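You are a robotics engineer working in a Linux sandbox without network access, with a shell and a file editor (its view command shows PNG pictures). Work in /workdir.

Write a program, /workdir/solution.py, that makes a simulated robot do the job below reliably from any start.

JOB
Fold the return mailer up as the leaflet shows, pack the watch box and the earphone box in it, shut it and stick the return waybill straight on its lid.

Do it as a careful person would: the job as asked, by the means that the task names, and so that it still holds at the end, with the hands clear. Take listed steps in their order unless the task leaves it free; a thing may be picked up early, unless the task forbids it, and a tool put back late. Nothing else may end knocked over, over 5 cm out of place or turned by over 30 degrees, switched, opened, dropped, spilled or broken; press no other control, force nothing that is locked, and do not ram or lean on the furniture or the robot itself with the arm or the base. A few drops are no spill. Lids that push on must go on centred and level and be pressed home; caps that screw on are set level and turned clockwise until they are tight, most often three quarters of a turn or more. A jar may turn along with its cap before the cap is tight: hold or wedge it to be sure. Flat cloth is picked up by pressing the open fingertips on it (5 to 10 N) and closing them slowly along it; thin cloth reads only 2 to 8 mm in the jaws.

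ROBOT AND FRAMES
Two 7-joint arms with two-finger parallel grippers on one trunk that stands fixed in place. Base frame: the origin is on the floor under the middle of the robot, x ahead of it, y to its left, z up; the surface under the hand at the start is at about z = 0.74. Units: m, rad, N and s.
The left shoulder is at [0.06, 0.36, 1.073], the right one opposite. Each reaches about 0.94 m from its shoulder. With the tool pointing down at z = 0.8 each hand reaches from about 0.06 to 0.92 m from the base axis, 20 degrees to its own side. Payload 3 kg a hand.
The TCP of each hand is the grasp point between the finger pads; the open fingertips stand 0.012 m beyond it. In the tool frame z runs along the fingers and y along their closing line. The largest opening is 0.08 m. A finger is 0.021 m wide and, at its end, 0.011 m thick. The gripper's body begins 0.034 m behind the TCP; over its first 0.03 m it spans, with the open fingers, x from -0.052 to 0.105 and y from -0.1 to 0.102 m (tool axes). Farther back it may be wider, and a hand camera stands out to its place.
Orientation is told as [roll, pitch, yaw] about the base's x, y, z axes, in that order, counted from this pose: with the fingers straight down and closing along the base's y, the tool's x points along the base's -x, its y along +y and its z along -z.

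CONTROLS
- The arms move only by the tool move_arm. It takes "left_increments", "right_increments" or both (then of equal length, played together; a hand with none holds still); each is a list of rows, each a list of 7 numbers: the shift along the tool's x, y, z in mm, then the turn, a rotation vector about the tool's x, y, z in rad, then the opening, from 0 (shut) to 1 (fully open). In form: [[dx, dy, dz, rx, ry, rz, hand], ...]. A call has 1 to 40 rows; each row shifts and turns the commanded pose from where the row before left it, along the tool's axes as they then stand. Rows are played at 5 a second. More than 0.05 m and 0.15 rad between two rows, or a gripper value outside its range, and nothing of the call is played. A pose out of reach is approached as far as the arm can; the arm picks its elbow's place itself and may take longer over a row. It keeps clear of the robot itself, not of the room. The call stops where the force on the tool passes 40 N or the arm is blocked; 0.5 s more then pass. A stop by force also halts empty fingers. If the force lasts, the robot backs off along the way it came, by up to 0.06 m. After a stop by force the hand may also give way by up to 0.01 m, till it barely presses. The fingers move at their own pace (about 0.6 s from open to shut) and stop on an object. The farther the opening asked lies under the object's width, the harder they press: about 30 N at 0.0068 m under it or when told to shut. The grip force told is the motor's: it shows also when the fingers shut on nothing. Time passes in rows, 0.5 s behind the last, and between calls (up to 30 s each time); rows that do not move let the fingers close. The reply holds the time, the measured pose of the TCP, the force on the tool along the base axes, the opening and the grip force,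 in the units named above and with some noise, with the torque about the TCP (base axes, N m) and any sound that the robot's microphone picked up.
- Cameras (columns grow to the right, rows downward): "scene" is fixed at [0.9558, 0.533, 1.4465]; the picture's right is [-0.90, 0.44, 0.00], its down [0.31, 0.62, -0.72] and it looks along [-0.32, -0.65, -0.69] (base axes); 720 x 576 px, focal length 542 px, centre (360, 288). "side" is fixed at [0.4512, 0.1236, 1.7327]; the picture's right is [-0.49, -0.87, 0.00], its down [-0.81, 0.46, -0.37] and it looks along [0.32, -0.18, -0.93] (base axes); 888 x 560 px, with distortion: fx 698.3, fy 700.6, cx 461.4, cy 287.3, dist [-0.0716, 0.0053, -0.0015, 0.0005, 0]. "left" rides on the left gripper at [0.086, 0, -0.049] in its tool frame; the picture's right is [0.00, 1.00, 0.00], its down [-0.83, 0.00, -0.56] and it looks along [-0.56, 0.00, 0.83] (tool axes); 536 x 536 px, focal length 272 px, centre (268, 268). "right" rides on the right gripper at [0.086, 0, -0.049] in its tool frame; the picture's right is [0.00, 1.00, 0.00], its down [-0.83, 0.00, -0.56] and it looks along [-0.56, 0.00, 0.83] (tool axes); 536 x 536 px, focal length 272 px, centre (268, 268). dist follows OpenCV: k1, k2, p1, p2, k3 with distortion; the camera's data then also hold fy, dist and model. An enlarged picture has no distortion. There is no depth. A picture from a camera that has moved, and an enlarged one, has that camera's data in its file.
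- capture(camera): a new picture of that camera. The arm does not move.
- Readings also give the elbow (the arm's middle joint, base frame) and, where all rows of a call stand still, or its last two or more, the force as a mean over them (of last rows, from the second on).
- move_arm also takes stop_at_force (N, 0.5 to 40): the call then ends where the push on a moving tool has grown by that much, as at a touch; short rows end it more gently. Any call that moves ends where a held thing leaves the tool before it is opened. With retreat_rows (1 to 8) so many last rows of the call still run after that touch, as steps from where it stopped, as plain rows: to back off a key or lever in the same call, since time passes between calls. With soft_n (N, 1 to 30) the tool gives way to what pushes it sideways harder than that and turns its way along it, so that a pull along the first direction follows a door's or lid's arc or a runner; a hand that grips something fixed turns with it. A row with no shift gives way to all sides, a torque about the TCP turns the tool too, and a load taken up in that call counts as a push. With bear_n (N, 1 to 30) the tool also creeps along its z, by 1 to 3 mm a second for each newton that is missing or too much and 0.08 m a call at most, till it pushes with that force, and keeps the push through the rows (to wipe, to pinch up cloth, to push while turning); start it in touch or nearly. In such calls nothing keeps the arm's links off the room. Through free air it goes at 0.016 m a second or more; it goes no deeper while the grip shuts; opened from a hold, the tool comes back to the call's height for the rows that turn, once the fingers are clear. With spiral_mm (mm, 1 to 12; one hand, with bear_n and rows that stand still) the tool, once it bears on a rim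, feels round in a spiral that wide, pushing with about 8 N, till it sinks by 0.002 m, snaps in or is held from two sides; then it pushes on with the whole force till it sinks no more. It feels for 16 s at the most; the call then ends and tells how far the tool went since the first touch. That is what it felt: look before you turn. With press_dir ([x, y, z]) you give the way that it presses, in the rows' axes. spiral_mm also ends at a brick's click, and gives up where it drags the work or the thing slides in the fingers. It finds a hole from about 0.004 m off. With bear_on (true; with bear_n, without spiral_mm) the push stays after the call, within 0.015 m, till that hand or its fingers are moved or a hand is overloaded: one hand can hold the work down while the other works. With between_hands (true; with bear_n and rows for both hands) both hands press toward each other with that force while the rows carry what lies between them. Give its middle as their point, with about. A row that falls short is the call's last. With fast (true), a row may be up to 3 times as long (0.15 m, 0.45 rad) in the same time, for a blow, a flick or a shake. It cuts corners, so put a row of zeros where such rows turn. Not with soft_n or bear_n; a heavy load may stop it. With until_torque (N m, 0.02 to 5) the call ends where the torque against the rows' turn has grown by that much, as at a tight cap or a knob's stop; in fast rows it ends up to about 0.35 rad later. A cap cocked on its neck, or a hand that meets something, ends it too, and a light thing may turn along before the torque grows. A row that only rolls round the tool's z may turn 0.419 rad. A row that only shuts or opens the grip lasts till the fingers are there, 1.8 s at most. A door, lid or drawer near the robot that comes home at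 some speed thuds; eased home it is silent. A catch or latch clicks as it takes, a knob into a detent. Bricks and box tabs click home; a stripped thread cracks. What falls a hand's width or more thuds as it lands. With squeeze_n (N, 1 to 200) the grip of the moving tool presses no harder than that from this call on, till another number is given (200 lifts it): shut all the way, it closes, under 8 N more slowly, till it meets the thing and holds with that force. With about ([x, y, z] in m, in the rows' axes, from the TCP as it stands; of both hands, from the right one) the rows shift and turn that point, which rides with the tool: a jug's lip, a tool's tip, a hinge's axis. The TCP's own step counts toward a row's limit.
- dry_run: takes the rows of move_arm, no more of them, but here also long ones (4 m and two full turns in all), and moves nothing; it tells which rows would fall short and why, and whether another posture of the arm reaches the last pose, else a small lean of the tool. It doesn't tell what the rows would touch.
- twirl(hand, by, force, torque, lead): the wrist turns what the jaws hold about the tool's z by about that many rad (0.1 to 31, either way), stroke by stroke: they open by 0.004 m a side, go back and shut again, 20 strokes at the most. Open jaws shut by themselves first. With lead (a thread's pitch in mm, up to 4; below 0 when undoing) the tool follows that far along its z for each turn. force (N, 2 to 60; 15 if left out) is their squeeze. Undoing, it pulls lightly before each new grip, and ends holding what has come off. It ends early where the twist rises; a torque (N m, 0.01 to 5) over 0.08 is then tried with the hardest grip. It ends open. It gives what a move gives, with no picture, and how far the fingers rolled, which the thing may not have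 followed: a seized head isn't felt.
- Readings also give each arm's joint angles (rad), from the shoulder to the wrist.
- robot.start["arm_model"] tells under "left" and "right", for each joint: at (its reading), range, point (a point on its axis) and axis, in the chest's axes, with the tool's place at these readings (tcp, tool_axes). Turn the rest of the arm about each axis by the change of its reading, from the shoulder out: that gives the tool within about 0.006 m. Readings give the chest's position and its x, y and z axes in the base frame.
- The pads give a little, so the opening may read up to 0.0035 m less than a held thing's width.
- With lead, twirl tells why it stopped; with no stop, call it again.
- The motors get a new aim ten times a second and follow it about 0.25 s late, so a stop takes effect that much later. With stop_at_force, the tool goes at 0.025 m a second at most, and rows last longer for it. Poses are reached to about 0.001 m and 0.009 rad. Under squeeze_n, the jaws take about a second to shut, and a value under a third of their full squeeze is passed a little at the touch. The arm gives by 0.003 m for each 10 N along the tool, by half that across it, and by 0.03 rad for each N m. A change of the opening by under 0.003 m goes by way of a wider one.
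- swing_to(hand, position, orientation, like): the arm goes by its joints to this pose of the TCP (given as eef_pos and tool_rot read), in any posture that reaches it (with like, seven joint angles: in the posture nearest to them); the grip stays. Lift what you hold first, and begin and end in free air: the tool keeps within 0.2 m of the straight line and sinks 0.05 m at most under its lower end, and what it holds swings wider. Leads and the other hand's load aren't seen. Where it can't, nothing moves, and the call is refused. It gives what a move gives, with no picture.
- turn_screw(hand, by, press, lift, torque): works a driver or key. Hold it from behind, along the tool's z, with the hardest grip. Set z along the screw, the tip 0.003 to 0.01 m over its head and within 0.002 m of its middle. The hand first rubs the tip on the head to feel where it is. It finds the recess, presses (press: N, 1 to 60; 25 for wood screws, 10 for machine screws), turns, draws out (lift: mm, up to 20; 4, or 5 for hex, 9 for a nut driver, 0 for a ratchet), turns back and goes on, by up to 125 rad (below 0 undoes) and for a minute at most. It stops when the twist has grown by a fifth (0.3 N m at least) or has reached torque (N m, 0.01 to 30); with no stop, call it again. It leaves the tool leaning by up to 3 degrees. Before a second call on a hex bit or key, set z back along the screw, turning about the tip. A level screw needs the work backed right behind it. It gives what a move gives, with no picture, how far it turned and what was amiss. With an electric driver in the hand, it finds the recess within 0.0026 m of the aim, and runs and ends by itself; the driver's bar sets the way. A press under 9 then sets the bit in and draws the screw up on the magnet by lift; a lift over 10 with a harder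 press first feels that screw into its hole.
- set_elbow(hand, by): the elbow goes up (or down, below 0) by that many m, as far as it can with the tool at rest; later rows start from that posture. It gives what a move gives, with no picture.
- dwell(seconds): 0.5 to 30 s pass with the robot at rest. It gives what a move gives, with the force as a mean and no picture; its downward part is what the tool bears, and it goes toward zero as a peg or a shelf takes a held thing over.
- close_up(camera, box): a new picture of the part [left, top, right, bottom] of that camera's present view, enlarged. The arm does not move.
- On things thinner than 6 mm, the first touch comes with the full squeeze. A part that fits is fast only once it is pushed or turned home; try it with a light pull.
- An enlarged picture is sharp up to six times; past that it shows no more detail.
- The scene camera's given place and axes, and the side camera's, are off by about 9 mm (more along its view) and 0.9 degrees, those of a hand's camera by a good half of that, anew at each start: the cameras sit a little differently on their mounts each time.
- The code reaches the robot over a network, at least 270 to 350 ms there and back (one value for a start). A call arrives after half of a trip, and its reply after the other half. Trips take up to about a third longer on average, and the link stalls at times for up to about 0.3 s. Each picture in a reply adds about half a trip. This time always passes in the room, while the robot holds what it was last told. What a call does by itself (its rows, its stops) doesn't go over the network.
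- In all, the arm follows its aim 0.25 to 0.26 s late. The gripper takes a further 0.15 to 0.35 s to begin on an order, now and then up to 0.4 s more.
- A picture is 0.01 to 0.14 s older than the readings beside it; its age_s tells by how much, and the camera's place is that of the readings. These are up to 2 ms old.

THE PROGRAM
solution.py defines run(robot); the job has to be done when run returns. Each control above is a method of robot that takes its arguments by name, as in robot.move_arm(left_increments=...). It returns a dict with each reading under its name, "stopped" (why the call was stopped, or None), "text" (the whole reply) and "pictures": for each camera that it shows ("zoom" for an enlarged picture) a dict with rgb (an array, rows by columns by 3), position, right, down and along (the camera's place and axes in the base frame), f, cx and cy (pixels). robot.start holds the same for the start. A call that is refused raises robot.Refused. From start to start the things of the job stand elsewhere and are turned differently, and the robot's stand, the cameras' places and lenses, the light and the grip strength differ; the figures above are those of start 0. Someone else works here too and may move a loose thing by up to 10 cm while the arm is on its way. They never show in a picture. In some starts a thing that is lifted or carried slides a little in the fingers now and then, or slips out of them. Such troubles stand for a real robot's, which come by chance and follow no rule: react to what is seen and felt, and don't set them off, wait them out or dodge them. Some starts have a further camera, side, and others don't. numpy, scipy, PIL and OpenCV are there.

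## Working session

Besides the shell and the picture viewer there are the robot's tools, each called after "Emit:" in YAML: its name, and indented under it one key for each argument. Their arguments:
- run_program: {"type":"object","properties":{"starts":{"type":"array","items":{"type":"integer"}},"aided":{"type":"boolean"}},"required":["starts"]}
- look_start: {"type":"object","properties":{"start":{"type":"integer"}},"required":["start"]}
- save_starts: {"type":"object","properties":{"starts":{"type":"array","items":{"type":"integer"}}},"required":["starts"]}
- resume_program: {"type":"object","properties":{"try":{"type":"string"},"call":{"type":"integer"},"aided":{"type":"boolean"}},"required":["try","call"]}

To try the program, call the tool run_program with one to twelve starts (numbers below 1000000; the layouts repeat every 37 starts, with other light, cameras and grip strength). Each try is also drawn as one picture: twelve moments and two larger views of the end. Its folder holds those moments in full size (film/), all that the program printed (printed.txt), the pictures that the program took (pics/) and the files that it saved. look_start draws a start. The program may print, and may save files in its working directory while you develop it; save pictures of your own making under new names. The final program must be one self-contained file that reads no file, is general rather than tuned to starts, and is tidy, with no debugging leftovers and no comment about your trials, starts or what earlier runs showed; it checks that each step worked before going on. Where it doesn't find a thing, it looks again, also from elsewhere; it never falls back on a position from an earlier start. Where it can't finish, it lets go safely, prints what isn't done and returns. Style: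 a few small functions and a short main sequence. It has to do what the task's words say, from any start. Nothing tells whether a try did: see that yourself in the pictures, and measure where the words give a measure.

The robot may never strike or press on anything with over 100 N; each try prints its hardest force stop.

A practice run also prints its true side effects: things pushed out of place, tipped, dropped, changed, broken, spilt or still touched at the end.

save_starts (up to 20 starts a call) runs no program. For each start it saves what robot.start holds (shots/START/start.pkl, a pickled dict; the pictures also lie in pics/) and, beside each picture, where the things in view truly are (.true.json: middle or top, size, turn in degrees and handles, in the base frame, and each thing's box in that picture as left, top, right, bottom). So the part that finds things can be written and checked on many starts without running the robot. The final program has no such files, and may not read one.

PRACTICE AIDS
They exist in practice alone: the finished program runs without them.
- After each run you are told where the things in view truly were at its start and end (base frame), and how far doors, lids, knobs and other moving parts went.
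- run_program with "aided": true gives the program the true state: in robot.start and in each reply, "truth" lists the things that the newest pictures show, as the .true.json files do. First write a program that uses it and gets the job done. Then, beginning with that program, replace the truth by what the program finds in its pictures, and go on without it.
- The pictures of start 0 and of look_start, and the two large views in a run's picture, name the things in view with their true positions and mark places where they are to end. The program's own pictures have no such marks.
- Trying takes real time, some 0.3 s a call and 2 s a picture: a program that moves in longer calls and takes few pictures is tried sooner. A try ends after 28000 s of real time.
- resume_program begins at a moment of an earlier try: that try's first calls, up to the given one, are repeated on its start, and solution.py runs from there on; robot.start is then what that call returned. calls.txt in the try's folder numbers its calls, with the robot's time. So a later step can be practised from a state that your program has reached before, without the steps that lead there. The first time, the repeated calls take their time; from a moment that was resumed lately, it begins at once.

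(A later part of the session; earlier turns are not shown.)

```bash
cd /workdir && ls && wc -l src/*.py && cat mk && cat src/a_base.py src/b_robot.py
```

```text
bak
dev
mk
pics
runs
shots
solution.py
src
start0
   93 src/a_base.py
  265 src/b_robot.py
  290 src/c_see.py
  149 src/d_job.py
  207 src/e_fold.py
  151 src/f_shut.py
   64 src/m.py
   94 src/z_dev.py
 1313 total
#!/usr/bin/env python3
"""mk [cheat=1] [stop='name'] [troubles=6] [resume=run:call]"""
import sys,glob,pickle,base64,subprocess
o=dict(a.split('=',1) for a in sys.argv[1:]); W='/workdir/'
s=''.join(open(f).read() for f in sorted(glob.glob(W+'src/[a-y]_*.py'))+[W+'src/m.py',W+'src/z_dev.py'])
r='None'
if 'resume' in o:
    run,n=o['resume'].split(':'); st=pickle.load(open(glob.glob(W+f'runs/{run}/dev.pkl')[0],'rb'))['states'][int(n)]; st['n']=int(n); print('resume at',st['step'])
    r=f"pickle.loads(base64.b64decode({base64.b64encode(pickle.dumps(st))!r}))"
s+=f"CHEAT, STOP_AT, MAX_TROUBLES, RESUME = {int(o.get('cheat',0))}, {o.get('stop')!r}, {int(o.get('troubles',99))}, {r}\n_run, run = run, dev_run\n"
open(W+'solution.py','w').write(s); subprocess.run([sys.executable,'-c','import solution'],cwd=W)
import re
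from contextlib import suppress
from functools import partial
from itertools import product

import cv2
import numpy as np
from scipy.spatial.distance import cdist
from scipy.spatial.transform import Rotation

# Lengths are in mm and angles in degrees unless a name says otherwise.
TABLE = 740.0
LEFT, RIGHT = -1, 1
NAME = {LEFT: 'left', RIGHT: 'right'}
DOWN = np.diag([-1.0, 1.0, -1.0])
X, Y, Z = np.eye(3)
REST = (0.2, -0.1, -0.1, 2.3, 0.2, 0.9, -1.0)
POSE = {'x': 10, 'y': 10, 'yaw': 6}
FEEDER = 75
DEPTH = 470
SLOPE = 55
VANTAGES = ((40, 320, 270, 90, -12), (20, 170, 360, 180, 8), (130, 250, 340, 130, -5))
SIDE_ROOM = np.array([(215, 185), (265, 155), (315, 130), (365, 100), (372, 40), (380, -20), (362, -105), (310, -140), (255, -170), (200, -205)])


class Trouble(Exception):
    """A step did not work out."""


def cos(angle):
    return np.cos(np.radians(angle))


def sin(angle):
    return np.sin(np.radians(angle))


def wrap(angle):
    return (angle + 180) % 360 - 180


def turn(axis, angle):
    return cv2.Rodrigues(np.asarray(axis, float) * np.radians(angle))[0]


def rotvec(matrix):
    return Rotation.from_matrix(matrix).as_rotvec()


def hand(azimuth, lean=0, tilt=0):
    """Tool axes: camera toward the azimuth, wrist leaning away from it and tilted along the jaws."""
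    return turn(Z, azimuth + 180) @ DOWN @ turn(Y, lean) @ turn(X, tilt)


class Frame:
    """A place on the table. With side LEFT, poses written for the right hand come out mirrored."""

    def __init__(self, x, y, yaw, side=RIGHT, z=TABLE, pitch=0):
        self.x, self.y, self.yaw, self.side, self.pitch = x, y, yaw, side, pitch
        self.origin, self.axes = np.array([x, y, z]), turn(Z, yaw) @ turn(X, pitch)

    def on(self, side):
        return self.moved((0, 0, 0), 0, side)

    def moved(self, local, pitch=0, side=None):
        x, y, z = self.point(local)
        return Frame(x, y, self.yaw, side or self.side, z, self.pitch + pitch)

    def point(self, local):
        return self.origin + (np.asarray(local, float) * [self.side, 1, 1]) @ self.axes.T

    def local(self, point):
        return (np.asarray(point, float) - self.origin) @ self.axes * [self.side, 1, 1]

    def pose(self, local, axes, gap=0, spot=(0, 0, 12), rows=None):
        """The waypoint that puts a spot of the tool at a local point, with the jaws a gap apart."""
        tcp = np.asarray(local, float) - axes @ spot
        axes = np.diag([self.side, 1, 1]) @ axes @ np.diag([1, self.side, 1])
        return self.point(tcp), self.axes @ axes, gap, rows


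def shift(first, second):
    """How far apart two places are, counting a degree as 2 mm."""
    return np.hypot(first.x - second.x, first.y - second.y) + 2 * abs(wrap(first.yaw - second.yaw))


def raised(waypoint, by, rows=None):
    return waypoint[0] + by * Z, waypoint[1], waypoint[2], rows


def stay(rows, gap=None):
    return None, None, gap, rows


class Arm:
    """Kinematics of one arm, with balls that cover its links."""

    def __init__(self, start, side):
        model, chest = start['arm_model'][NAME[side]], np.array(start['chest axes'])
        origin = np.array(start['chest position']) * 1000
        self.side, self.zero, self.limits = side, np.array(model['at']), np.array(model['range'])
        self.points = np.array(model['point']) @ chest * 1000 + origin
        self.axes = np.array(model['axis']) @ chest
        self.axes /= np.linalg.norm(self.axes, axis=1, keepdims=True)
        self.tcp = np.array(model['tcp']) @ chest * 1000 + origin
        self.tool = Rotation.from_matrix((np.array(model['tool_axes']) @ chest).T).as_matrix()

    def forward(self, joints):
        spin, shift, points, axes = np.eye(3), np.zeros(3), [], []
        for point, axis, change in zip(self.points, self.axes, joints - self.zero):
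            points.append(spin @ point + shift)
            axes.append(spin @ axis)
            step = cv2.Rodrigues(axis * change)[0]
            shift, spin = shift + spin @ (point - step @ point), spin @ step
        return spin @ self.tcp + shift, spin @ self.tool, np.array(points), np.array(axes)

    def linearise(self, joints):
        tcp, tool, points, hinges = self.forward(joints)
        return tcp, tool, np.vstack([np.cross(hinges, (tcp - points) / 1000).T, 0.3 * hinges.T])

    def solve(self, joints, position, axes, rounds=5):
        """The nearest joint angles for a pose, and by how much they miss it."""
        for _ in range(rounds):
            tcp, tool, jacobian = self.linearise(joints)
            error = np.r_[(position - tcp) / 1000, 0.3 * cv2.Rodrigues(axes @ tool.T)[0].ravel()]
            if np.linalg.norm(error) < 3e-4:
                break
            change = jacobian.T @ np.linalg.solve(jacobian @ jacobian.T + 1e-4 * np.eye(6), error)
            joints = np.clip(joints + change * min(1, 0.3 / abs(change).max()), *self.limits.T)
        return joints, 1000 * np.linalg.norm(error)

    def room(self, joints):
        return np.minimum(joints - self.limits[:, 0], self.limits[:, 1] - joints).min()

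    def follow(self, joints, samples):
        """The largest miss along a path, how easy the path is (1 at best) and the arm's balls at each row."""
        miss, ease, balls = 0, 1, []
        for position, axes, gap in samples:
            before, (joints, error) = joints, self.solve(joints, position, axes)
            miss = max(miss, error)
            ease = min(ease, self.room(joints) / 0.2, (joints[5] - 0.05) / 0.3, (2.1 - abs(joints[[0, 2]]).max()) / 0.5, (0.75 - abs(joints - before).max()) / 0.4, 1.5 - error / 4)
            balls.append(self.balls(joints, gap))
        return miss, ease, balls

    def sound(self, joints):
        elbow = self.forward(joints)[2][3]
        return self.room(joints) > 0.05 and abs(joints[0]) < 1.8 and elbow[2] > TABLE + 330 and elbow[1] * self.side < -130

    def postures(self, position, axes):
        """Quite different postures that reach the same pose."""
        seeds = product((-1, 0, 1), (-2.2, -1, 1, 2.2), (-2.5, -0.8, 0.9))
        found = [self.solve(np.array([a, -0.2, -a, 2.3, b, 0.9, c]), position, axes, 40) for a, b, c in seeds]
        return [posture for posture, error in found if error < 1 and self.sound(posture)]

    def swivels(self, joints):
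        """Chains of postures that swing the elbow while the hand stays where it is."""
        (position, axes, jacobian), chains = self.linearise(joints), []
        for way in np.outer((-1, 1), np.linalg.svd(jacobian)[2][-1]):
            chain = [joints]
            for _ in range(7):
                free = np.linalg.svd(self.linearise(chain[-1])[2])[2][-1]
                way = free * np.sign(free @ way)
                posture, error = self.solve(chain[-1] + 0.5 * way, position, axes, 10)
                if error > 1 or not self.sound(posture):
                    break
                chain = chain + [posture]
                chains.append(chain)
        return chains

    def balls(self, joints, gap):
        tcp, tool, points, hinges = self.forward(joints)
        local = [(0, y, -55, 22) for y in range(-80, 81, 20)] + [(0, y, -78, 28) for y in range(-75, 76, 25)]
        local += [(0, 0, -z, 47) for z in (125, 160, 200, 245)]
        local += [(-38, 0, -52, 18), (-38, 0, -75, 18), (92, 0, -57, 20), (70, 0, -72, 9), (50, 0, -86, 9)]
        for way in (-1, 1):
            local += [(0, way * (gap / 2 + y), z, r) for y, z, r in ((5, 4, 8), (13, -14, 9), (17, -27, 11))]
            local.append((0, way * 62, -125, 32))
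        local = np.array(local, float)
        wrist, bulge = points[5], hinges[5] * self.side
        forearm = hinges[4] * np.sign(hinges[4] @ (wrist - points[3]))
        links = [(wrist - forearm * back + bulge * out, r) for back, out, r in (
            (0, -5, 54), (0, 55, 54), (15, 78, 47), (55, 94, 40), (95, 94, 38), (135, 82, 36),
            (175, 55, 45), (215, 15, 60), (260, 0, 60))]
        links += [((wrist + tcp - 207 * tool[:, 2]) / 2, 48), (points[3], 75), (points[2], 65)]
        return np.vstack([np.c_[tcp + local[:, :3] @ tool.T, local[:, 3]], [np.r_[c, r] for c, r in links]])


def clearance(first, second):
    """The least distance between the arms, given the balls of each at every row."""
    pairs = [(first[min(row, len(first) - 1)], second[min(row, len(second) - 1)]) for row in range(max(len(first), len(second)))]
    return min((cdist(a[:, :3], b[:, :3]) - a[:, 3:] - b[:, 3]).min() for a, b in pairs)


class Bot:
    """Moves the hands through waypoints (position, axes, gap, rows) given in the base frame."""

    def __init__(self, robot):
        self.robot, self.last = robot, robot.start
        self.arm = {side: Arm(robot.start, side) for side in NAME}
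        self.aim = {side: self.pose(side) for side in NAME}
        self.gap = {side: min(80, self.width(side)) for side in NAME}

    def read(self, side, key):
        return np.array(self.last[f'{NAME[side]}_{key}'])

    def pose(self, side):
        return self.read(side, 'eef_pos') * 1000, Rotation.from_euler('xyz', self.read(side, 'tool_rot')).as_matrix() @ DOWN

    def width(self, side):
        return float(self.read(side, 'grip_width')) * 1000

    def force(self, side):
        mean = f'{NAME[side]}_mean force' in self.last
        return self.read(side, 'mean force' if mean else 'contact_force')

    def samples(self, side, waypoints, step=45, spin=0.14, start=None):
        """One (position, axes, gap) for each row."""
        (position, axes), gap, out = start or self.aim[side], self.gap[side], []
        for to, to_axes, to_gap, rows in waypoints:
            shift = np.zeros(3) if to is None else to - position
            twist = np.zeros(3) if to_axes is None else rotvec(axes.T @ to_axes)
            widen = 0 if to_gap is None else to_gap - gap
            rows = max(rows or 1, int(np.ceil(max(np.linalg.norm(shift) / (48 if rows else step), np.linalg.norm(twist) / spin))))
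            for part in np.arange(1, rows + 1) / rows:
                out.append((position + shift * part, axes @ cv2.Rodrigues(twist * part)[0], gap + widen * (part if to is not None else 1)))
            position, axes, gap = out[-1]
        return out

    def follow(self, side, samples, joints=None):
        joints = self.read(side, 'joint angles') if joints is None else joints
        return self.arm[side].follow(joints, samples or [(*self.pose(side), self.gap[side])])

    def rehearse(self, plan):
        """The largest miss, the ease and the least clearance between the arms."""
        misses, eases, balls = zip(*(self.follow(side, plan.get(side)) for side in NAME))
        return max(misses), min(ease for side, ease in zip(NAME, eases) if side in plan), clearance(*balls)

    def move(self, paths, step=45, spin=0.14, **options):
        plan = {side: self.samples(side, path, step, spin) for side, path in paths.items()}
        miss, _, clear = self.rehearse(plan)
        if miss > 8 or clear < -5:
            raise Trouble('the arms cannot make this move')
        length = max(map(len, plan.values()))
        for first in range(0, length, 40):
            rows = {}
            for side, samples in plan.items():
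                rows[NAME[side] + '_increments'] = []
                for row in range(first, min(first + 40, length)):
                    (position, axes), (to, to_axes, gap) = self.aim[side], samples[min(row, len(samples) - 1)]
                    change = np.r_[(to - position) @ axes, rotvec(axes.T @ to_axes), np.clip(gap / 80, 0, 1)]
                    rows[NAME[side] + '_increments'].append(change.round(7).tolist())
                    self.aim[side], self.gap[side] = (to, to_axes), gap
            self.last = self.robot.move_arm(**rows, **options)
            if self.last['stopped']:
                self.aim = {side: self.pose(side) for side in NAME}
                lost = re.search(r'row (\d+) \((\w+) hand\): the held thing left', self.last['stopped'])
                if not lost or self.gap[LEFT if lost[2] == NAME[LEFT] else RIGHT] < 5:
                    raise Trouble(self.last['stopped'])
                row = first + int(lost[1]) - 1
                return self.move({side: [(*sample, 1) for sample in samples[min(row, len(samples) - 1):]] for side, samples in plan.items()})
        for side in plan:
            if np.linalg.norm(self.pose(side)[0] - self.aim[side][0]) > 14 + 0.35 * np.linalg.norm(self.force(side)):
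                self.aim[side] = self.pose(side)
                raise Trouble('an arm fell short')

    def route(self, side, path, height):
        """Waypoints up to a height, across and down to the path's start, turning the way that suits the wrist."""
        (position, axes), (to, to_axes, gap, _) = self.aim[side], path[0]
        start, end = (np.r_[p[:2], max(p[2], TABLE + height)] for p in (position, to))
        headings = [np.degrees(np.arctan2(m[1, 0] + m[0, 1], m[0, 0] - m[1, 1])) for m in (axes, to_axes)]
        leans = [rotvec(hand(heading).T @ m) for heading, m in zip(headings, (axes, to_axes))]
        shortest, ways = wrap(headings[1] - headings[0]), []
        for by in [shortest] + [shortest - 360 * np.sign(shortest)] * int(abs(shortest) > 20):
            rows = int(np.ceil(max(np.linalg.norm(end - start) / 45, np.hypot(np.radians(by), np.linalg.norm(leans[1] - leans[0])) / 0.125, 1)))
            across = [(start + (end - start) * part, hand(headings[0] + by * part) @ cv2.Rodrigues(leans[0] + (leans[1] - leans[0]) * part)[0], gap, None)
                      for part in np.arange(1, rows + 1) / rows]
            way = [(start, axes, None, None)] + across + path[:1]
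            ways.append((self.follow(side, self.samples(side, way + path[1:]))[1], way))
            if ways[-1][0] > 0:
                break
        return max(ways, key=lambda way: way[0])[1]

    def arrange(self, paths, enough=0.9):
        """Swing the elbows, with the hands at rest, into postures that suit the paths; tells how well they do."""
        plan = {side: self.samples(side, path) for side, path in paths.items()}
        _, ease, clear = self.rehearse(plan)
        if ease > enough and clear > 15 + 35 * enough:
            return enough
        options = []
        for side in NAME:
            joints = self.read(side, 'joint angles')
            chains = [[joints]] + (self.arm[side].swivels(joints) if side in plan else [])
            options.append([(chain, *self.follow(side, plan.get(side), chain[-1])[1:]) for chain in chains])

        def merit(pair):
            chains, eases, balls = zip(*pair)
            worst = min((clearance(*balls) - 15) / 35, *(ease for side, ease in zip(NAME, eases) if side in plan))
            return worst + 0.1 * sum(eases) - 0.02 * sum(map(len, chains))
        for side, (chain, _, _) in zip(NAME, max(product(*options), key=merit)):
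            all(self.swing(side, posture) for posture in chain[1:])
        _, ease, clear = self.rehearse(plan)
        return min(ease, (clear - 15) / 35)

    def swing(self, side, posture, pose=None):
        """Change the posture by a joint move; tells whether the arm found a way."""
        position, axes = pose or self.aim[side]
        posture = self.arm[side].solve(np.array(posture, float), position, axes, 30)[0]
        try:
            self.last = self.robot.swing_to(hand=NAME[side], position=(position / 1000).tolist(), like=posture.tolist(),
                                            orientation=Rotation.from_matrix(axes @ DOWN).as_euler('xyz').tolist())
        except self.robot.Refused:
            return False
        self.aim[side] = self.pose(side) if self.last['stopped'] else (position, axes)
        return not self.last['stopped']

    def best_posture(self, side, path):
        """The merit of the posture from which a path is easiest, and that posture, high over the path's start."""
        over = np.r_[path[0][0][:2], max(path[0][0][2], TABLE + 260)], path[0][1]
        samples, other, options = self.samples(side, path, start=over), self.follow(-side, None)[2], [(-9, REST, over)]
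        for posture in self.arm[side].postures(*over):
            _, ease, balls = self.follow(side, samples, posture)
            options.append((min(ease, (clearance(balls, other) - 15) / 35) - 0.02 * abs(posture - REST).sum(), posture, over))
        return max(options, key=lambda option: option[0])

    def leap(self, side, path):
        """Get to a path's start by a joint move where the wrist cannot turn there in its stride."""
        position, axes = self.aim[side]
        self.move({side: [(np.r_[position[:2], max(position[2], TABLE + 260)], axes, path[0][2], None)]})
        if not self.swing(side, *self.best_posture(side, path)[1:]):
            raise Trouble('the arm finds no way')
        self.move({side: path[:1]})

    def go(self, paths, height=170):
        """Travel over everything to the starts of the paths; one hand waits for the other where they would meet."""
        routes = {side: self.route(side, path, height) for side, path in paths.items()}
        orders = [routes] + [{**routes, side: [stay(len(self.samples(-side, routes[-side])))] + routes[side]}
                             for side in routes if -side in routes]
        clearances = []
        for order in orders:
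            clearances.append(self.rehearse({side: self.samples(side, path) for side, path in order.items()})[2])
            if clearances[-1] > 40:
                break
        order = orders[np.argmax(clearances)]
        if self.arrange(order, 0.4) > -0.3:
            self.move(order)
        else:
            for side, path in paths.items():
                self.leap(side, path)
        if self.arrange(paths) < -0.3 and len(paths) == 1:
            self.leap(*paths, *paths.values())

    def visit(self, side, path, height=170, **options):
        self.go({side: path}, height)
        self.move({side: path[1:]}, **options)

    def wait(self, seconds):
        self.last = self.robot.dwell(seconds=seconds)
```

```bash
cd /workdir && cat src/c_see.py
```

```text
def slab(outline, low, high):
    return np.array([(x, y, z) for z in (low, high) for x, y in outline], float)


def oblong(length, width):
    return [(length / 2 * a, width / 2 * b) for a, b in ((-1, -1), (1, -1), (1, 1), (-1, 1))]


def rim(corners):
    """Points along a polygon's sides."""
    corners = np.asarray(corners, float)
    return np.vstack([corners + (np.roll(corners, 1, axis=0) - corners) * part for part in (0, 0.25, 0.5, 0.75)])


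def blank():
    """The mailer's panels as name: (parent, a point on the crease, its axis, slab). A side's names carry the side."""
    def whole(half):
        return slab(half + [(-x, y) for x, y in half[::-1]], -1.5, 1.5)
    panels = {'base': (None, 0 * X, X, whole([(103.3, -61.5), (103.3, 61.5)])),
              'front': ('base', -61.5 * Y, -X, whole([(100, -124.4), (100, -61.5)])),
              'back': ('base', 61.5 * Y, X, whole([(100, 61.5), (100, 124.4)])),
              'lid': ('back', 124.4 * Y, X, whole([(92, 124.4), (92, 244.5)])),
              'tuck': ('lid', 244.5 * Y, X, whole([(87.5, 244.5), (87.5, 280), (81, 295), (66, 302)]))}
    ear = [(100, 64.5), (153, 64.5), (157, 68.5), (157, 106.5), (132, 120), (100, 122.5)]
    for side, (name, parent, outline) in product(NAME, (
            ('back ear', 'back', ear), ('front ear', 'front', [(x, -y) for x, y in ear]),
            ('wing', 'lid', [(92, 127), (110, 133), (128, 151), (146, 177.5), (146, 218.5), (92, 238)]),
            ('outer', 'base', [(103.3, -63.5), (166.3, -63.5), (166.3, 63.5), (103.3, 63.5)]),
            ('top', 'outer', [(166.3, -59.3), (173.1, -59.3), (173.1, 59.3), (166.3, 59.3)]),
            ('inner', 'top', [(173.1, -59.3), (234, -56.3), (234, 56.3), (173.1, 59.3)]))):
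        solid = slab([(side * x, y) for x, y in outline], -1.5, 1.5)
        panels[name, side] = (parent if parent in panels else (parent, side), side * outline[0][0] * X, -side * Y, solid)
    return panels


class Thing:
    """Something to be found in pictures: its colour, its shape and its state (x, y, yaw and more)."""

    def __init__(self, name, colour, size=(0, 0, 0), **state):
        self.name, self.colour, self.size, self.state = name, colour, size, state

    @property
    def frame(self):
        return Frame(self.state['x'], self.state['y'], self.state['yaw'])

    def parts(self, state):
        axes = turn(X, state.get('pitch', 0)) @ turn(Z, state.get('spin', 0))
        return [slab(oblong(*self.size[:2]), 0, self.size[2]) @ axes.T + state.get('z', 0) * Z]

    def solids(self, state=None):
        state = state or self.state
        frame = Frame(state['x'], state['y'], state['yaw'])
        return [frame.point(part) for part in self.parts(state)]

    def probes(self):
        """Points that should show the thing's colour (weight over 0) and points that should not."""
        top = self.parts(self.state)[0][4:]
        edge = np.vstack([top, (top + np.roll(top, 1, axis=0)) / 2]) - top.mean(0)
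        points = np.vstack([edge * 0.4, edge * 0.8, edge + 14 * np.sign(edge.round())]) + top.mean(0)
        return points, np.repeat([0.5, 0.5, -1], 8) / 16

    def distance(self, points):
        """How far the nearest of some points lies outside the thing, seen from above."""
        beyond = abs(self.frame.local(points)[..., :2]) - np.array(self.size[:2]) / 2
        return (np.linalg.norm(beyond.clip(0), axis=-1) + beyond.max(-1).clip(None, 0)).min(-1)

    def put(self, frame):
        self.state.update(x=frame.x, y=frame.y, yaw=frame.yaw)


class Mailer(Thing):
    PANELS = blank()

    def parts(self, state):
        placed = {None: (np.eye(3), 1.5 * Z)}
        for name, (parent, crease, axis, _) in self.PANELS.items():
            (axes, origin), fold = placed[parent], turn(axis, state.get(name, 0))
            placed[name] = axes @ fold, origin + axes @ (crease - fold @ crease)
        return [placed[name][1] + panel[3] @ placed[name][0].T for name, panel in self.PANELS.items()]

    def probes(self):
        parts = self.parts(self.state)
        inside = np.vstack([(part.mean(0) + part[:len(part) // 2]) / 2 for part in parts])
        grid = np.array(list(product(range(-270, 271, 30), range(-160, 341, 30), [0])), float)
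        hulls = [cv2.convexHull(part[:, :2].astype(np.float32)) for part in parts]
        ring = np.array([point for point in grid if -40 < max(cv2.pointPolygonTest(hull, point[:2], True) for hull in hulls) < -10])
        return np.vstack([inside, ring]), np.r_[np.full(len(inside), 0.5 / len(inside)), np.full(len(ring), -0.5 / len(ring))]

    def outline(self):
        """Points along the edges that are low enough to touch things on the table."""
        points = np.vstack([rim(part[:len(part) // 2]) for part in self.parts(self.state)])
        return np.unique(points[points[:, 2] < 80].round(), axis=0)


def table_colour(rgb):
    """The green of the table as a camera renders it, as logarithms."""
    light = np.log(cv2.GaussianBlur(rgb, (0, 0), 2) + 3.0).reshape(-1, 3)
    green = (light[:, 1] - light[:, 0] > 0.07) & (light[:, 1] - light[:, 2] > -0.02) & (light[:, 1] > 3.8)
    return np.median(light[green], axis=0)


class View:
    """A picture with its camera's place. The mount holds the camera's errors: a shift in mm, a turn in degrees."""

    def __init__(self, camera, picture, table, mount, balls):
        rgb = picture['rgb']
        if 'dist' in picture:
            lens, plain = (np.array([[picture['f'], 0, picture['cx']], [0, picture[fy], picture['cy']], [0, 0, 1]]) for fy in ('fy', 'f'))
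            rgb = cv2.undistort(rgb, lens, np.array(picture['dist']), None, plain)
        self.camera, self.mount, self.shape = camera, mount, rgb.shape[:2]
        self.position = np.array(picture['position']) * 1000
        self.axes = np.array([picture[key] for key in ('right', 'down', 'along')]).T
        self.focal, self.centre = picture['f'], np.array([picture['cx'], picture['cy']]) - 0.5
        light = np.log(cv2.GaussianBlur(rgb.astype(np.float32), (0, 0), 1) + 3) - table
        red, blue, bright = light[..., 0] - light[..., 1], light[..., 2] - light[..., 1], light[..., 1]
        clear = ~self.hidden(balls)
        grey = (np.hypot(red - 0.16, blue - 0.12) < 0.08) & clear
        self.masks = {'table': (np.hypot(red, blue) < 0.09) & (bright > -0.9),
                      'card': (red - blue > 0.35) & (red < 0.7) & (blue < -0.05) & (bright > -1.1),
                      'blue': (blue - red > 0.25) & (blue > 0.25) & (bright > -1.3),
                      'white': grey & (bright > -0.1), 'dark': clear & (bright < -0.3)}

    def hidden(self, balls):
        """Where the arms are in the picture."""
        canvas = np.zeros(self.shape, np.uint8)
        for (*_, radius), local, pixel in zip(balls, self.local(balls[:, :3]), self.project(balls[:, :3])):
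            if local[2] > radius + 15:
                cv2.circle(canvas, pixel.astype(int), int(self.focal * (radius + 6) / local[2]), 1, -1)
        return canvas > 0

    def local(self, points, mount=None):
        mount = self.mount if mount is None else mount
        return ((points - self.position) @ self.axes - mount[:3]) @ turn(mount[3:], 1)

    def project(self, points, mount=None):
        local = self.local(points, mount)
        return self.focal * local[..., :2] / np.maximum(local[..., 2:], 10) + self.centre

    def evidence(self, colour):
        """1 where a colour shows, -1 where what should lie around it shows, 0 where something else does."""
        own, *others = (self.masks[name].astype(np.uint8) for name in colour)
        own = cv2.morphologyEx(own, cv2.MORPH_CLOSE, np.ones((5, 5)))
        return np.where(own, 1, -np.max(others, axis=0).astype(np.float32)).astype(np.float32)

    def sample(self, image, points):
        return cv2.remap(image, self.project(points).astype(np.float32), None, cv2.INTER_LINEAR)

    def cover(self, solids, mount=None):
        """How much of each cell of 4 x 4 pixels the solids fill."""
        canvas = np.zeros((self.shape[0] // 4 * 8, self.shape[1] // 4 * 8), np.uint8)
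        pixels = ((self.project(np.vstack(solids), mount) * 2 + 0.5) * 16).round().astype(np.int32)
        for corners in np.split(pixels, np.cumsum([len(solid) for solid in solids[:-1]], dtype=int)):
            cv2.fillConvexPoly(canvas, cv2.convexHull(corners), 255, shift=4)
        return cv2.resize(canvas, None, fx=1 / 8, fy=1 / 8, interpolation=cv2.INTER_AREA).astype(np.float32) / 255

    def cells(self, colour):
        """For each cell, how much of it tells anything and how much of it shows the colour."""
        evidence = self.evidence(colour)[:self.shape[0] // 4 * 4, :self.shape[1] // 4 * 4]
        known = cv2.morphologyEx(abs(evidence), cv2.MORPH_CLOSE, np.ones((5, 5)))
        return [cv2.resize(image, None, fx=1 / 4, fy=1 / 4, interpolation=cv2.INTER_AREA) for image in (known, (known + evidence) / 2)]


class Match:
    """Compares a thing's outline with some pictures, and changes its state to suit them."""

    def __init__(self, views, thing):
        self.thing, points = thing, np.vstack(thing.solids()) if 'x' in thing.state else None
        self.views = [view for view in views if points is None or view.local(points)[:, 2].min() > 20]
        self.cells = [view.cells(thing.colour) for view in self.views]

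    def misfit(self, changes, blur=1):
        state, rows = {**self.thing.state, **changes}, []
        solids = self.thing.solids(state)
        for view, (known, shown) in zip(self.views, self.cells):
            mount = np.array([state.get((view.camera, index), view.mount[index]) for index in range(6)])
            rows.append(cv2.GaussianBlur(known * view.cover(solids, mount) - shown, (0, 0), blur).ravel())
        return np.concatenate(rows)

    def cost(self, changes):
        return (self.misfit(changes) ** 2).sum()

    def agreement(self):
        """The share of the outline's inside that shows the thing's colour."""
        covers = [view.cover(self.thing.solids()) for view in self.views]
        known, shown = np.sum([[(cover * image).sum() for image in cells] for cover, cells in zip(covers, self.cells)], axis=0)
        return shown / (known + 3)

    def search(self, centre, reach, yaws, step=12):
        """The best place for the thing on a grid."""
        points, weights = self.thing.probes()
        grid = np.array([(x, y, TABLE) for x, y in product(*(c + np.arange(-r, r + 1, step) for c, r in zip(centre, reach)))])
        images = [cv2.GaussianBlur(view.evidence(self.thing.colour), (0, 0), 3) for view in self.views]
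        scores = np.array([np.sum([view.sample(image, grid[:, None] + points @ turn(Z, yaw).T) @ weights
                                   for view, image in zip(self.views, images)], axis=0) for yaw in yaws])
        row, column = np.unravel_index(scores.argmax(), scores.shape)
        return {'x': grid[column, 0], 'y': grid[column, 1], 'yaw': float(yaws[row])}

    def settle(self, reach, turns, step=12):
        """Move the thing to the best place around its last one."""
        place = self.thing.frame
        found = self.search((place.x, place.y), reach, place.yaw + np.array(turns), step)
        if self.cost(found) < self.cost({}):
            self.thing.state.update(found)
        self.fit(POSE, (4, 2.5, 1.5))

    def scan(self, fold):
        """Try a fold at all angles; it stays at the expected one unless the pictures speak against that."""
        expected = self.thing.state[fold]
        self.thing.state[fold] = min(np.arange(expected % 10, 130, 10), key=lambda angle: self.cost({fold: angle}) + ((angle - expected) / 25) ** 2)

    def fit(self, spreads, blurs=(2.5, 1.5, 1)):
        """Gauss-Newton steps on the entries of the state that have a spread."""
        def residual(values):
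            return np.r_[self.misfit(dict(zip(spreads, values)), blur), 0.7 * (values - first) / spread]
        spread = np.array(list(spreads.values()), float)
        values = first = np.array([self.thing.state.get(key, 0) for key in spreads], float)
        for blur in np.repeat(blurs, 2):
            steps = np.diag(spread / 10 * blur)
            jacobian = np.array([residual(values + step) - residual(values - step) for step in steps]) / 2
            values = values - np.clip(np.linalg.solve(jacobian @ jacobian.T, jacobian @ residual(values)), -8, 8) @ steps
        self.thing.state.update(zip(spreads, values))


def table_edge(views, y):
    """The x of the table's near edge, from cameras that are over the table."""
    xs = np.arange(230.0, 640)
    grid = np.stack(np.broadcast_arrays(xs[:, None], y + np.arange(-600.0, 400, 15), TABLE), axis=-1)
    steps = 0
    for view in views:
        table, off = (view.sample(mask.astype(np.float32), grid) for mask in (view.masks['table'], ~view.masks['table'] & ~view.masks['card']))
        steps = steps + (np.roll(off, 3, axis=0) * np.roll(table, -3, axis=0)).sum(1)
    return xs[cv2.GaussianBlur(steps[5:-5], (0, 0), 2).argmax() + 5]


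class Eyes:
    """All the cameras that this start has."""

    def __init__(self, bot):
        self.bot, pictures = bot, bot.robot.start['pictures']
        self.tables = {camera: table_colour(picture['rgb']) for camera, picture in pictures.items()}
        self.mounts = {camera: np.zeros(6) for camera in pictures}
        self.views, self.moment = [self.view(camera, picture) for camera, picture in pictures.items()], bot.last

    def view(self, camera, picture):
        balls = np.vstack([self.bot.follow(side, None)[2][0] for side in NAME])
        return View(camera, picture, self.tables[camera], self.mounts[camera], balls)

    def look(self):
        """New pictures, unless the robot has done nothing since the last ones."""
        if self.moment is not self.bot.last:
            self.views = [self.view(camera, self.bot.robot.capture(camera=camera)['pictures'][camera]) for camera in self.mounts]
            self.moment = self.bot.last
        return self.views

    def calibrate(self, looks, mailer):
        """The flat blank serves as a target for finding how each camera sits on its mount; tells whether the looks agree."""
        spreads = {(camera, index): (4 if index < 3 else 0.6) * (1 if camera in NAME.values() else 2)
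                   for camera in self.mounts for index in range(6)}
        Match(sum(looks, []), mailer).fit({**POSE, **spreads}, (4, 2.5, 1.5, 1))
        for camera, index in spreads:
            self.mounts[camera][index] = mailer.state.pop((camera, index))
        place = mailer.frame
        Match(looks[-1], mailer).fit(POSE)
        return shift(place, mailer.frame) < 3

    def track(self, thing, folds=()):
        """Find a thing in the newest pictures, with the angles of its folds; tells whether it is there."""
        before, match = dict(thing.state), Match(self.views, thing)
        thing.state.update(folds)
        for reach, turns, step in (((132, 132), range(-40, 41, 10), 12), ((330, 600), range(-90, 90, 15), 15)):
            match.settle(reach, turns, step)
            if match.cost(before) < match.cost({}):
                thing.state.update(before)
            for fold in folds:
                match.scan(fold)
            match.fit({**POSE, **{key: 10 for key in thing.state if key in Mailer.PANELS}})
            if match.agreement() > 0.6:
                return True
            thing.state.update(before)
        return False

    def moved(self, thing):
        """Whether new pictures show a thing away from where it was."""
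        before, place = dict(thing.state), thing.frame
        Match(self.look(), thing).settle((132, 132), range(-40, 41, 10))
        distance = shift(place, thing.frame)
        thing.state.update(before)
        return distance > 12
```

```bash
cd /workdir && cat src/d_job.py
```

```text
class Job:
    """What is known of the things, and the frame by which a hand holds the mailer, if one does."""

    def __init__(self, robot):
        self.bot = Bot(robot)
        self.eyes = Eyes(self.bot)
        self.mailer = Mailer('mailer', ('card', 'table'))
        self.waybill = Thing('waybill', ('white', 'dark', 'table'), (60, 102, 0), z=FEEDER)
        self.boxes = [Thing('earphone box', ('white', 'table'), (85, 52, 18)), Thing('watch box', ('blue', 'table'), (125, 50, 19))]
        self.edge = self.held = None


def park(job, vantage=VANTAGES[0]):
    """Take the free hands to where their cameras see the mailer."""
    bot, frame, (ahead, out, height, azimuth, lean) = job.bot, job.mailer.frame, vantage
    poses = {side: (np.array([np.clip(frame.x + ahead, 520, 640), frame.y - side * out, TABLE + height]), hand(-side * azimuth, lean), 80, None)
             for side in NAME if not job.held or job.held.side != side}
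    paths = {side: [pose] for side, pose in poses.items() if np.linalg.norm(pose[0] - bot.aim[side][0]) > 25}
    if paths:
        bot.go(paths, 270)
    for side in paths:
        rest = bot.arm[side].solve(np.array(REST), *bot.aim[side], 30)[0]
        if abs(bot.read(side, 'joint angles') - rest).max() > 0.6:
            bot.swing(side, rest)


def find(job, thing, folds=()):
    """Where a thing is now; if it doesn't show, look from elsewhere."""
    for vantage in VANTAGES:
        park(job, vantage)
        job.eyes.look()
        if job.eyes.track(thing, folds):
            return thing.frame
    raise Trouble(f'the {thing.name} is nowhere to be seen')


def approach(job, thing, paths, height):
    """Go to the starts of the paths and make sure that the thing is still where they expect it."""
    job.bot.go(paths, height)
    if job.eyes.moved(thing):
        raise Trouble(f'the {thing.name} has been moved')


def survey(job):
    """Find the blank, calibrate the cameras on it, then find the table's edge and the other things."""
    eyes, mailer, looks = job.eyes, job.mailer, []
    mailer.state = Match(eyes.views, mailer).search((560, 0), (240, 330), np.arange(-180, 180, 10), 15)
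    for vantage in VANTAGES[1::-1]:
        park(job, vantage)
        looks.append(eyes.look())
    if not eyes.track(mailer) or not eyes.calibrate(looks, mailer):
        raise Trouble('the blank does not show in one place')
    job.edge = table_edge([view for view in eyes.views if view.camera in NAME.values()], mailer.frame.y)
    for thing in job.boxes + [job.waybill]:
        thing.state.update(Match(sum(looks, []), thing).search((640, mailer.frame.y), (320, 560), np.arange(-180, 0, 15)))
        find(job, thing)


def crowding(job, points):
    """A cost for each set of points, by how near it comes to the feeder, the boxes and the back of the table."""
    feeder = Thing('feeder', (), (120, 150, FEEDER))
    feeder.put(job.waybill.frame.moved((0, 20, 0)))
    cost = 5 * (20 - feeder.distance(points)).clip(0) + 5 * (points[..., 0].max(-1) - job.edge - DEPTH).clip(0)
    return cost + sum((12 - box.distance(points)).clip(0) for box in job.boxes if not box.state.get('z'))


def find_way(job, x, span, room=((0, 0),)):
    """The least crowded way for the mailer to a square place at x, with y in a span and some room about it."""
    start, outline = find(job, job.mailer), job.mailer.outline()
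    for thing in job.boxes + [job.waybill]:
        job.eyes.track(thing)
    grid = np.array([(x + ahead, y, TABLE) for ahead in range(-90, 201, 10) for y in range(-240, 241, 10) if x + ahead > job.edge + 50])
    twist = wrap(-90 - start.yaw)
    yaws = start.yaw + np.linspace(0, twist, 7 + int(abs(twist) / 12))[1:]
    costs, steps, choices = cdist([start.origin], grid, 'sqeuclidean') / 300, cdist(grid, grid, 'sqeuclidean') / 300, []
    for yaw in yaws:
        choices.append(costs.argmin(0))
        total = costs.min(0) + crowding(job, grid[:, None] + outline @ turn(Z, yaw).T) + (grid[:, 0] + 170 * abs(cos(yaw)) - 740).clip(0)
        costs = total[:, None] + steps
    total += crowding(job, grid[:, None] + slab(room, 0, 0) @ turn(Z, -90).T)
    total += 30 * (abs(grid[:, 0] - x) + abs(grid[:, 1] - grid[:, 1].clip(*span))) + 0.03 * abs(grid[:, 1] - np.mean(span))
    cells = [total.argmin()]
    for choice in choices[:0:-1]:
        cells.insert(0, choice[cells[0]])
    return [start] + [Frame(*grid[cell, :2], yaw) for cell, yaw in zip(cells, yaws)]


def nearer_hand(frame):
    return LEFT if frame.y > 0 else RIGHT


def hold_front(frame, angle, lift=0, rows=None, gap=0, tool=None):
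    """The pose whose jaws lie about the front wall when that stands at an angle."""
    point = [82, -61.5 - 51 * cos(angle), 1.5 + 51 * sin(angle) + lift]
    return frame.pose(point, turn(X, 90 - (tool or angle)) @ hand(0, -6), gap, (0, 0, 0), rows)


def hold(job, side, inset=0, ahead=()):
    """Have the front wall in a hand's jaws, and take it anew if it has shifted in them."""
    if job.held and (job.held.side != side or shift(job.held, find(job, job.mailer).on(side).moved((-inset, 0, 0))) > 10):
        let_go(job)
    if not job.held:
        frame, angle = find(job, job.mailer).on(side).moved((-inset, 0, 0)), job.mailer.state['front']
        steep = np.clip(angle + 14, 62, 89)
        around = hold_front(frame, angle, -1, 5, 60, steep)
        over = raised(around, 45)
        path = [(over[0] - 45 * frame.axes[:, 1], *over[1:]), over, around, hold_front(frame, angle, -1, 2, 30, steep), hold_front(frame, steep, rows=4), stay(3)]
        approach(job, job.mailer, {side: path + list(ahead)}, 150)
        job.bot.move({side: path})
        job.held, job.mailer.state['front'] = frame, steep
    if not 1.2 < job.bot.width(side) < 5:
        raise Trouble('the front wall is not in the jaws')


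def carry(job, way, angle=89):
    """Draw the mailer along a way by its front wall."""
    side = job.held.side
    job.bot.move({side: [hold_front(place.on(side), angle, 2) for place in way[1:]] + [hold_front(way[-1].on(side), angle)]}, step=18)
    job.held, job.mailer.state['front'] = way[-1].on(side), angle
    job.mailer.put(job.held)


def bring(job, side, way):
    """Take the mailer to the end of a way, unless it is about there."""
    if shift(way[0], way[-1]) > 16:
        hold(job, side)
        carry(job, way)


def let_go(job):
    if job.held:
        side, job.held = job.held.side, None
        position = job.bot.aim[side][0]
        job.bot.move({side: [stay(3, 50), (position + 35 * Z, None, None, None), (position + 60 * Z - 45 * X, None, None, None)]})


def back_off(job):
    """Open the hands and draw each back along its own fingers; a lifted mailer is set down first."""
    bot, held, job.held = job.bot, job.held, None
    for side in (-held.side, held.side) if held else NAME:
        with suppress(Trouble):
            if held and side == held.side and bot.width(side) > 1.2:
                bot.move({side: [hold_front(held, 80, 3)]}, step=15)
        position, axes = bot.aim[side]
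        with suppress(Trouble):
            if position[2] < TABLE + 255:
                bot.move({side: [stay(3, min(80, bot.width(side) + 25)), (position - 80 * axes[:, 2], None, None, 6)]})
```

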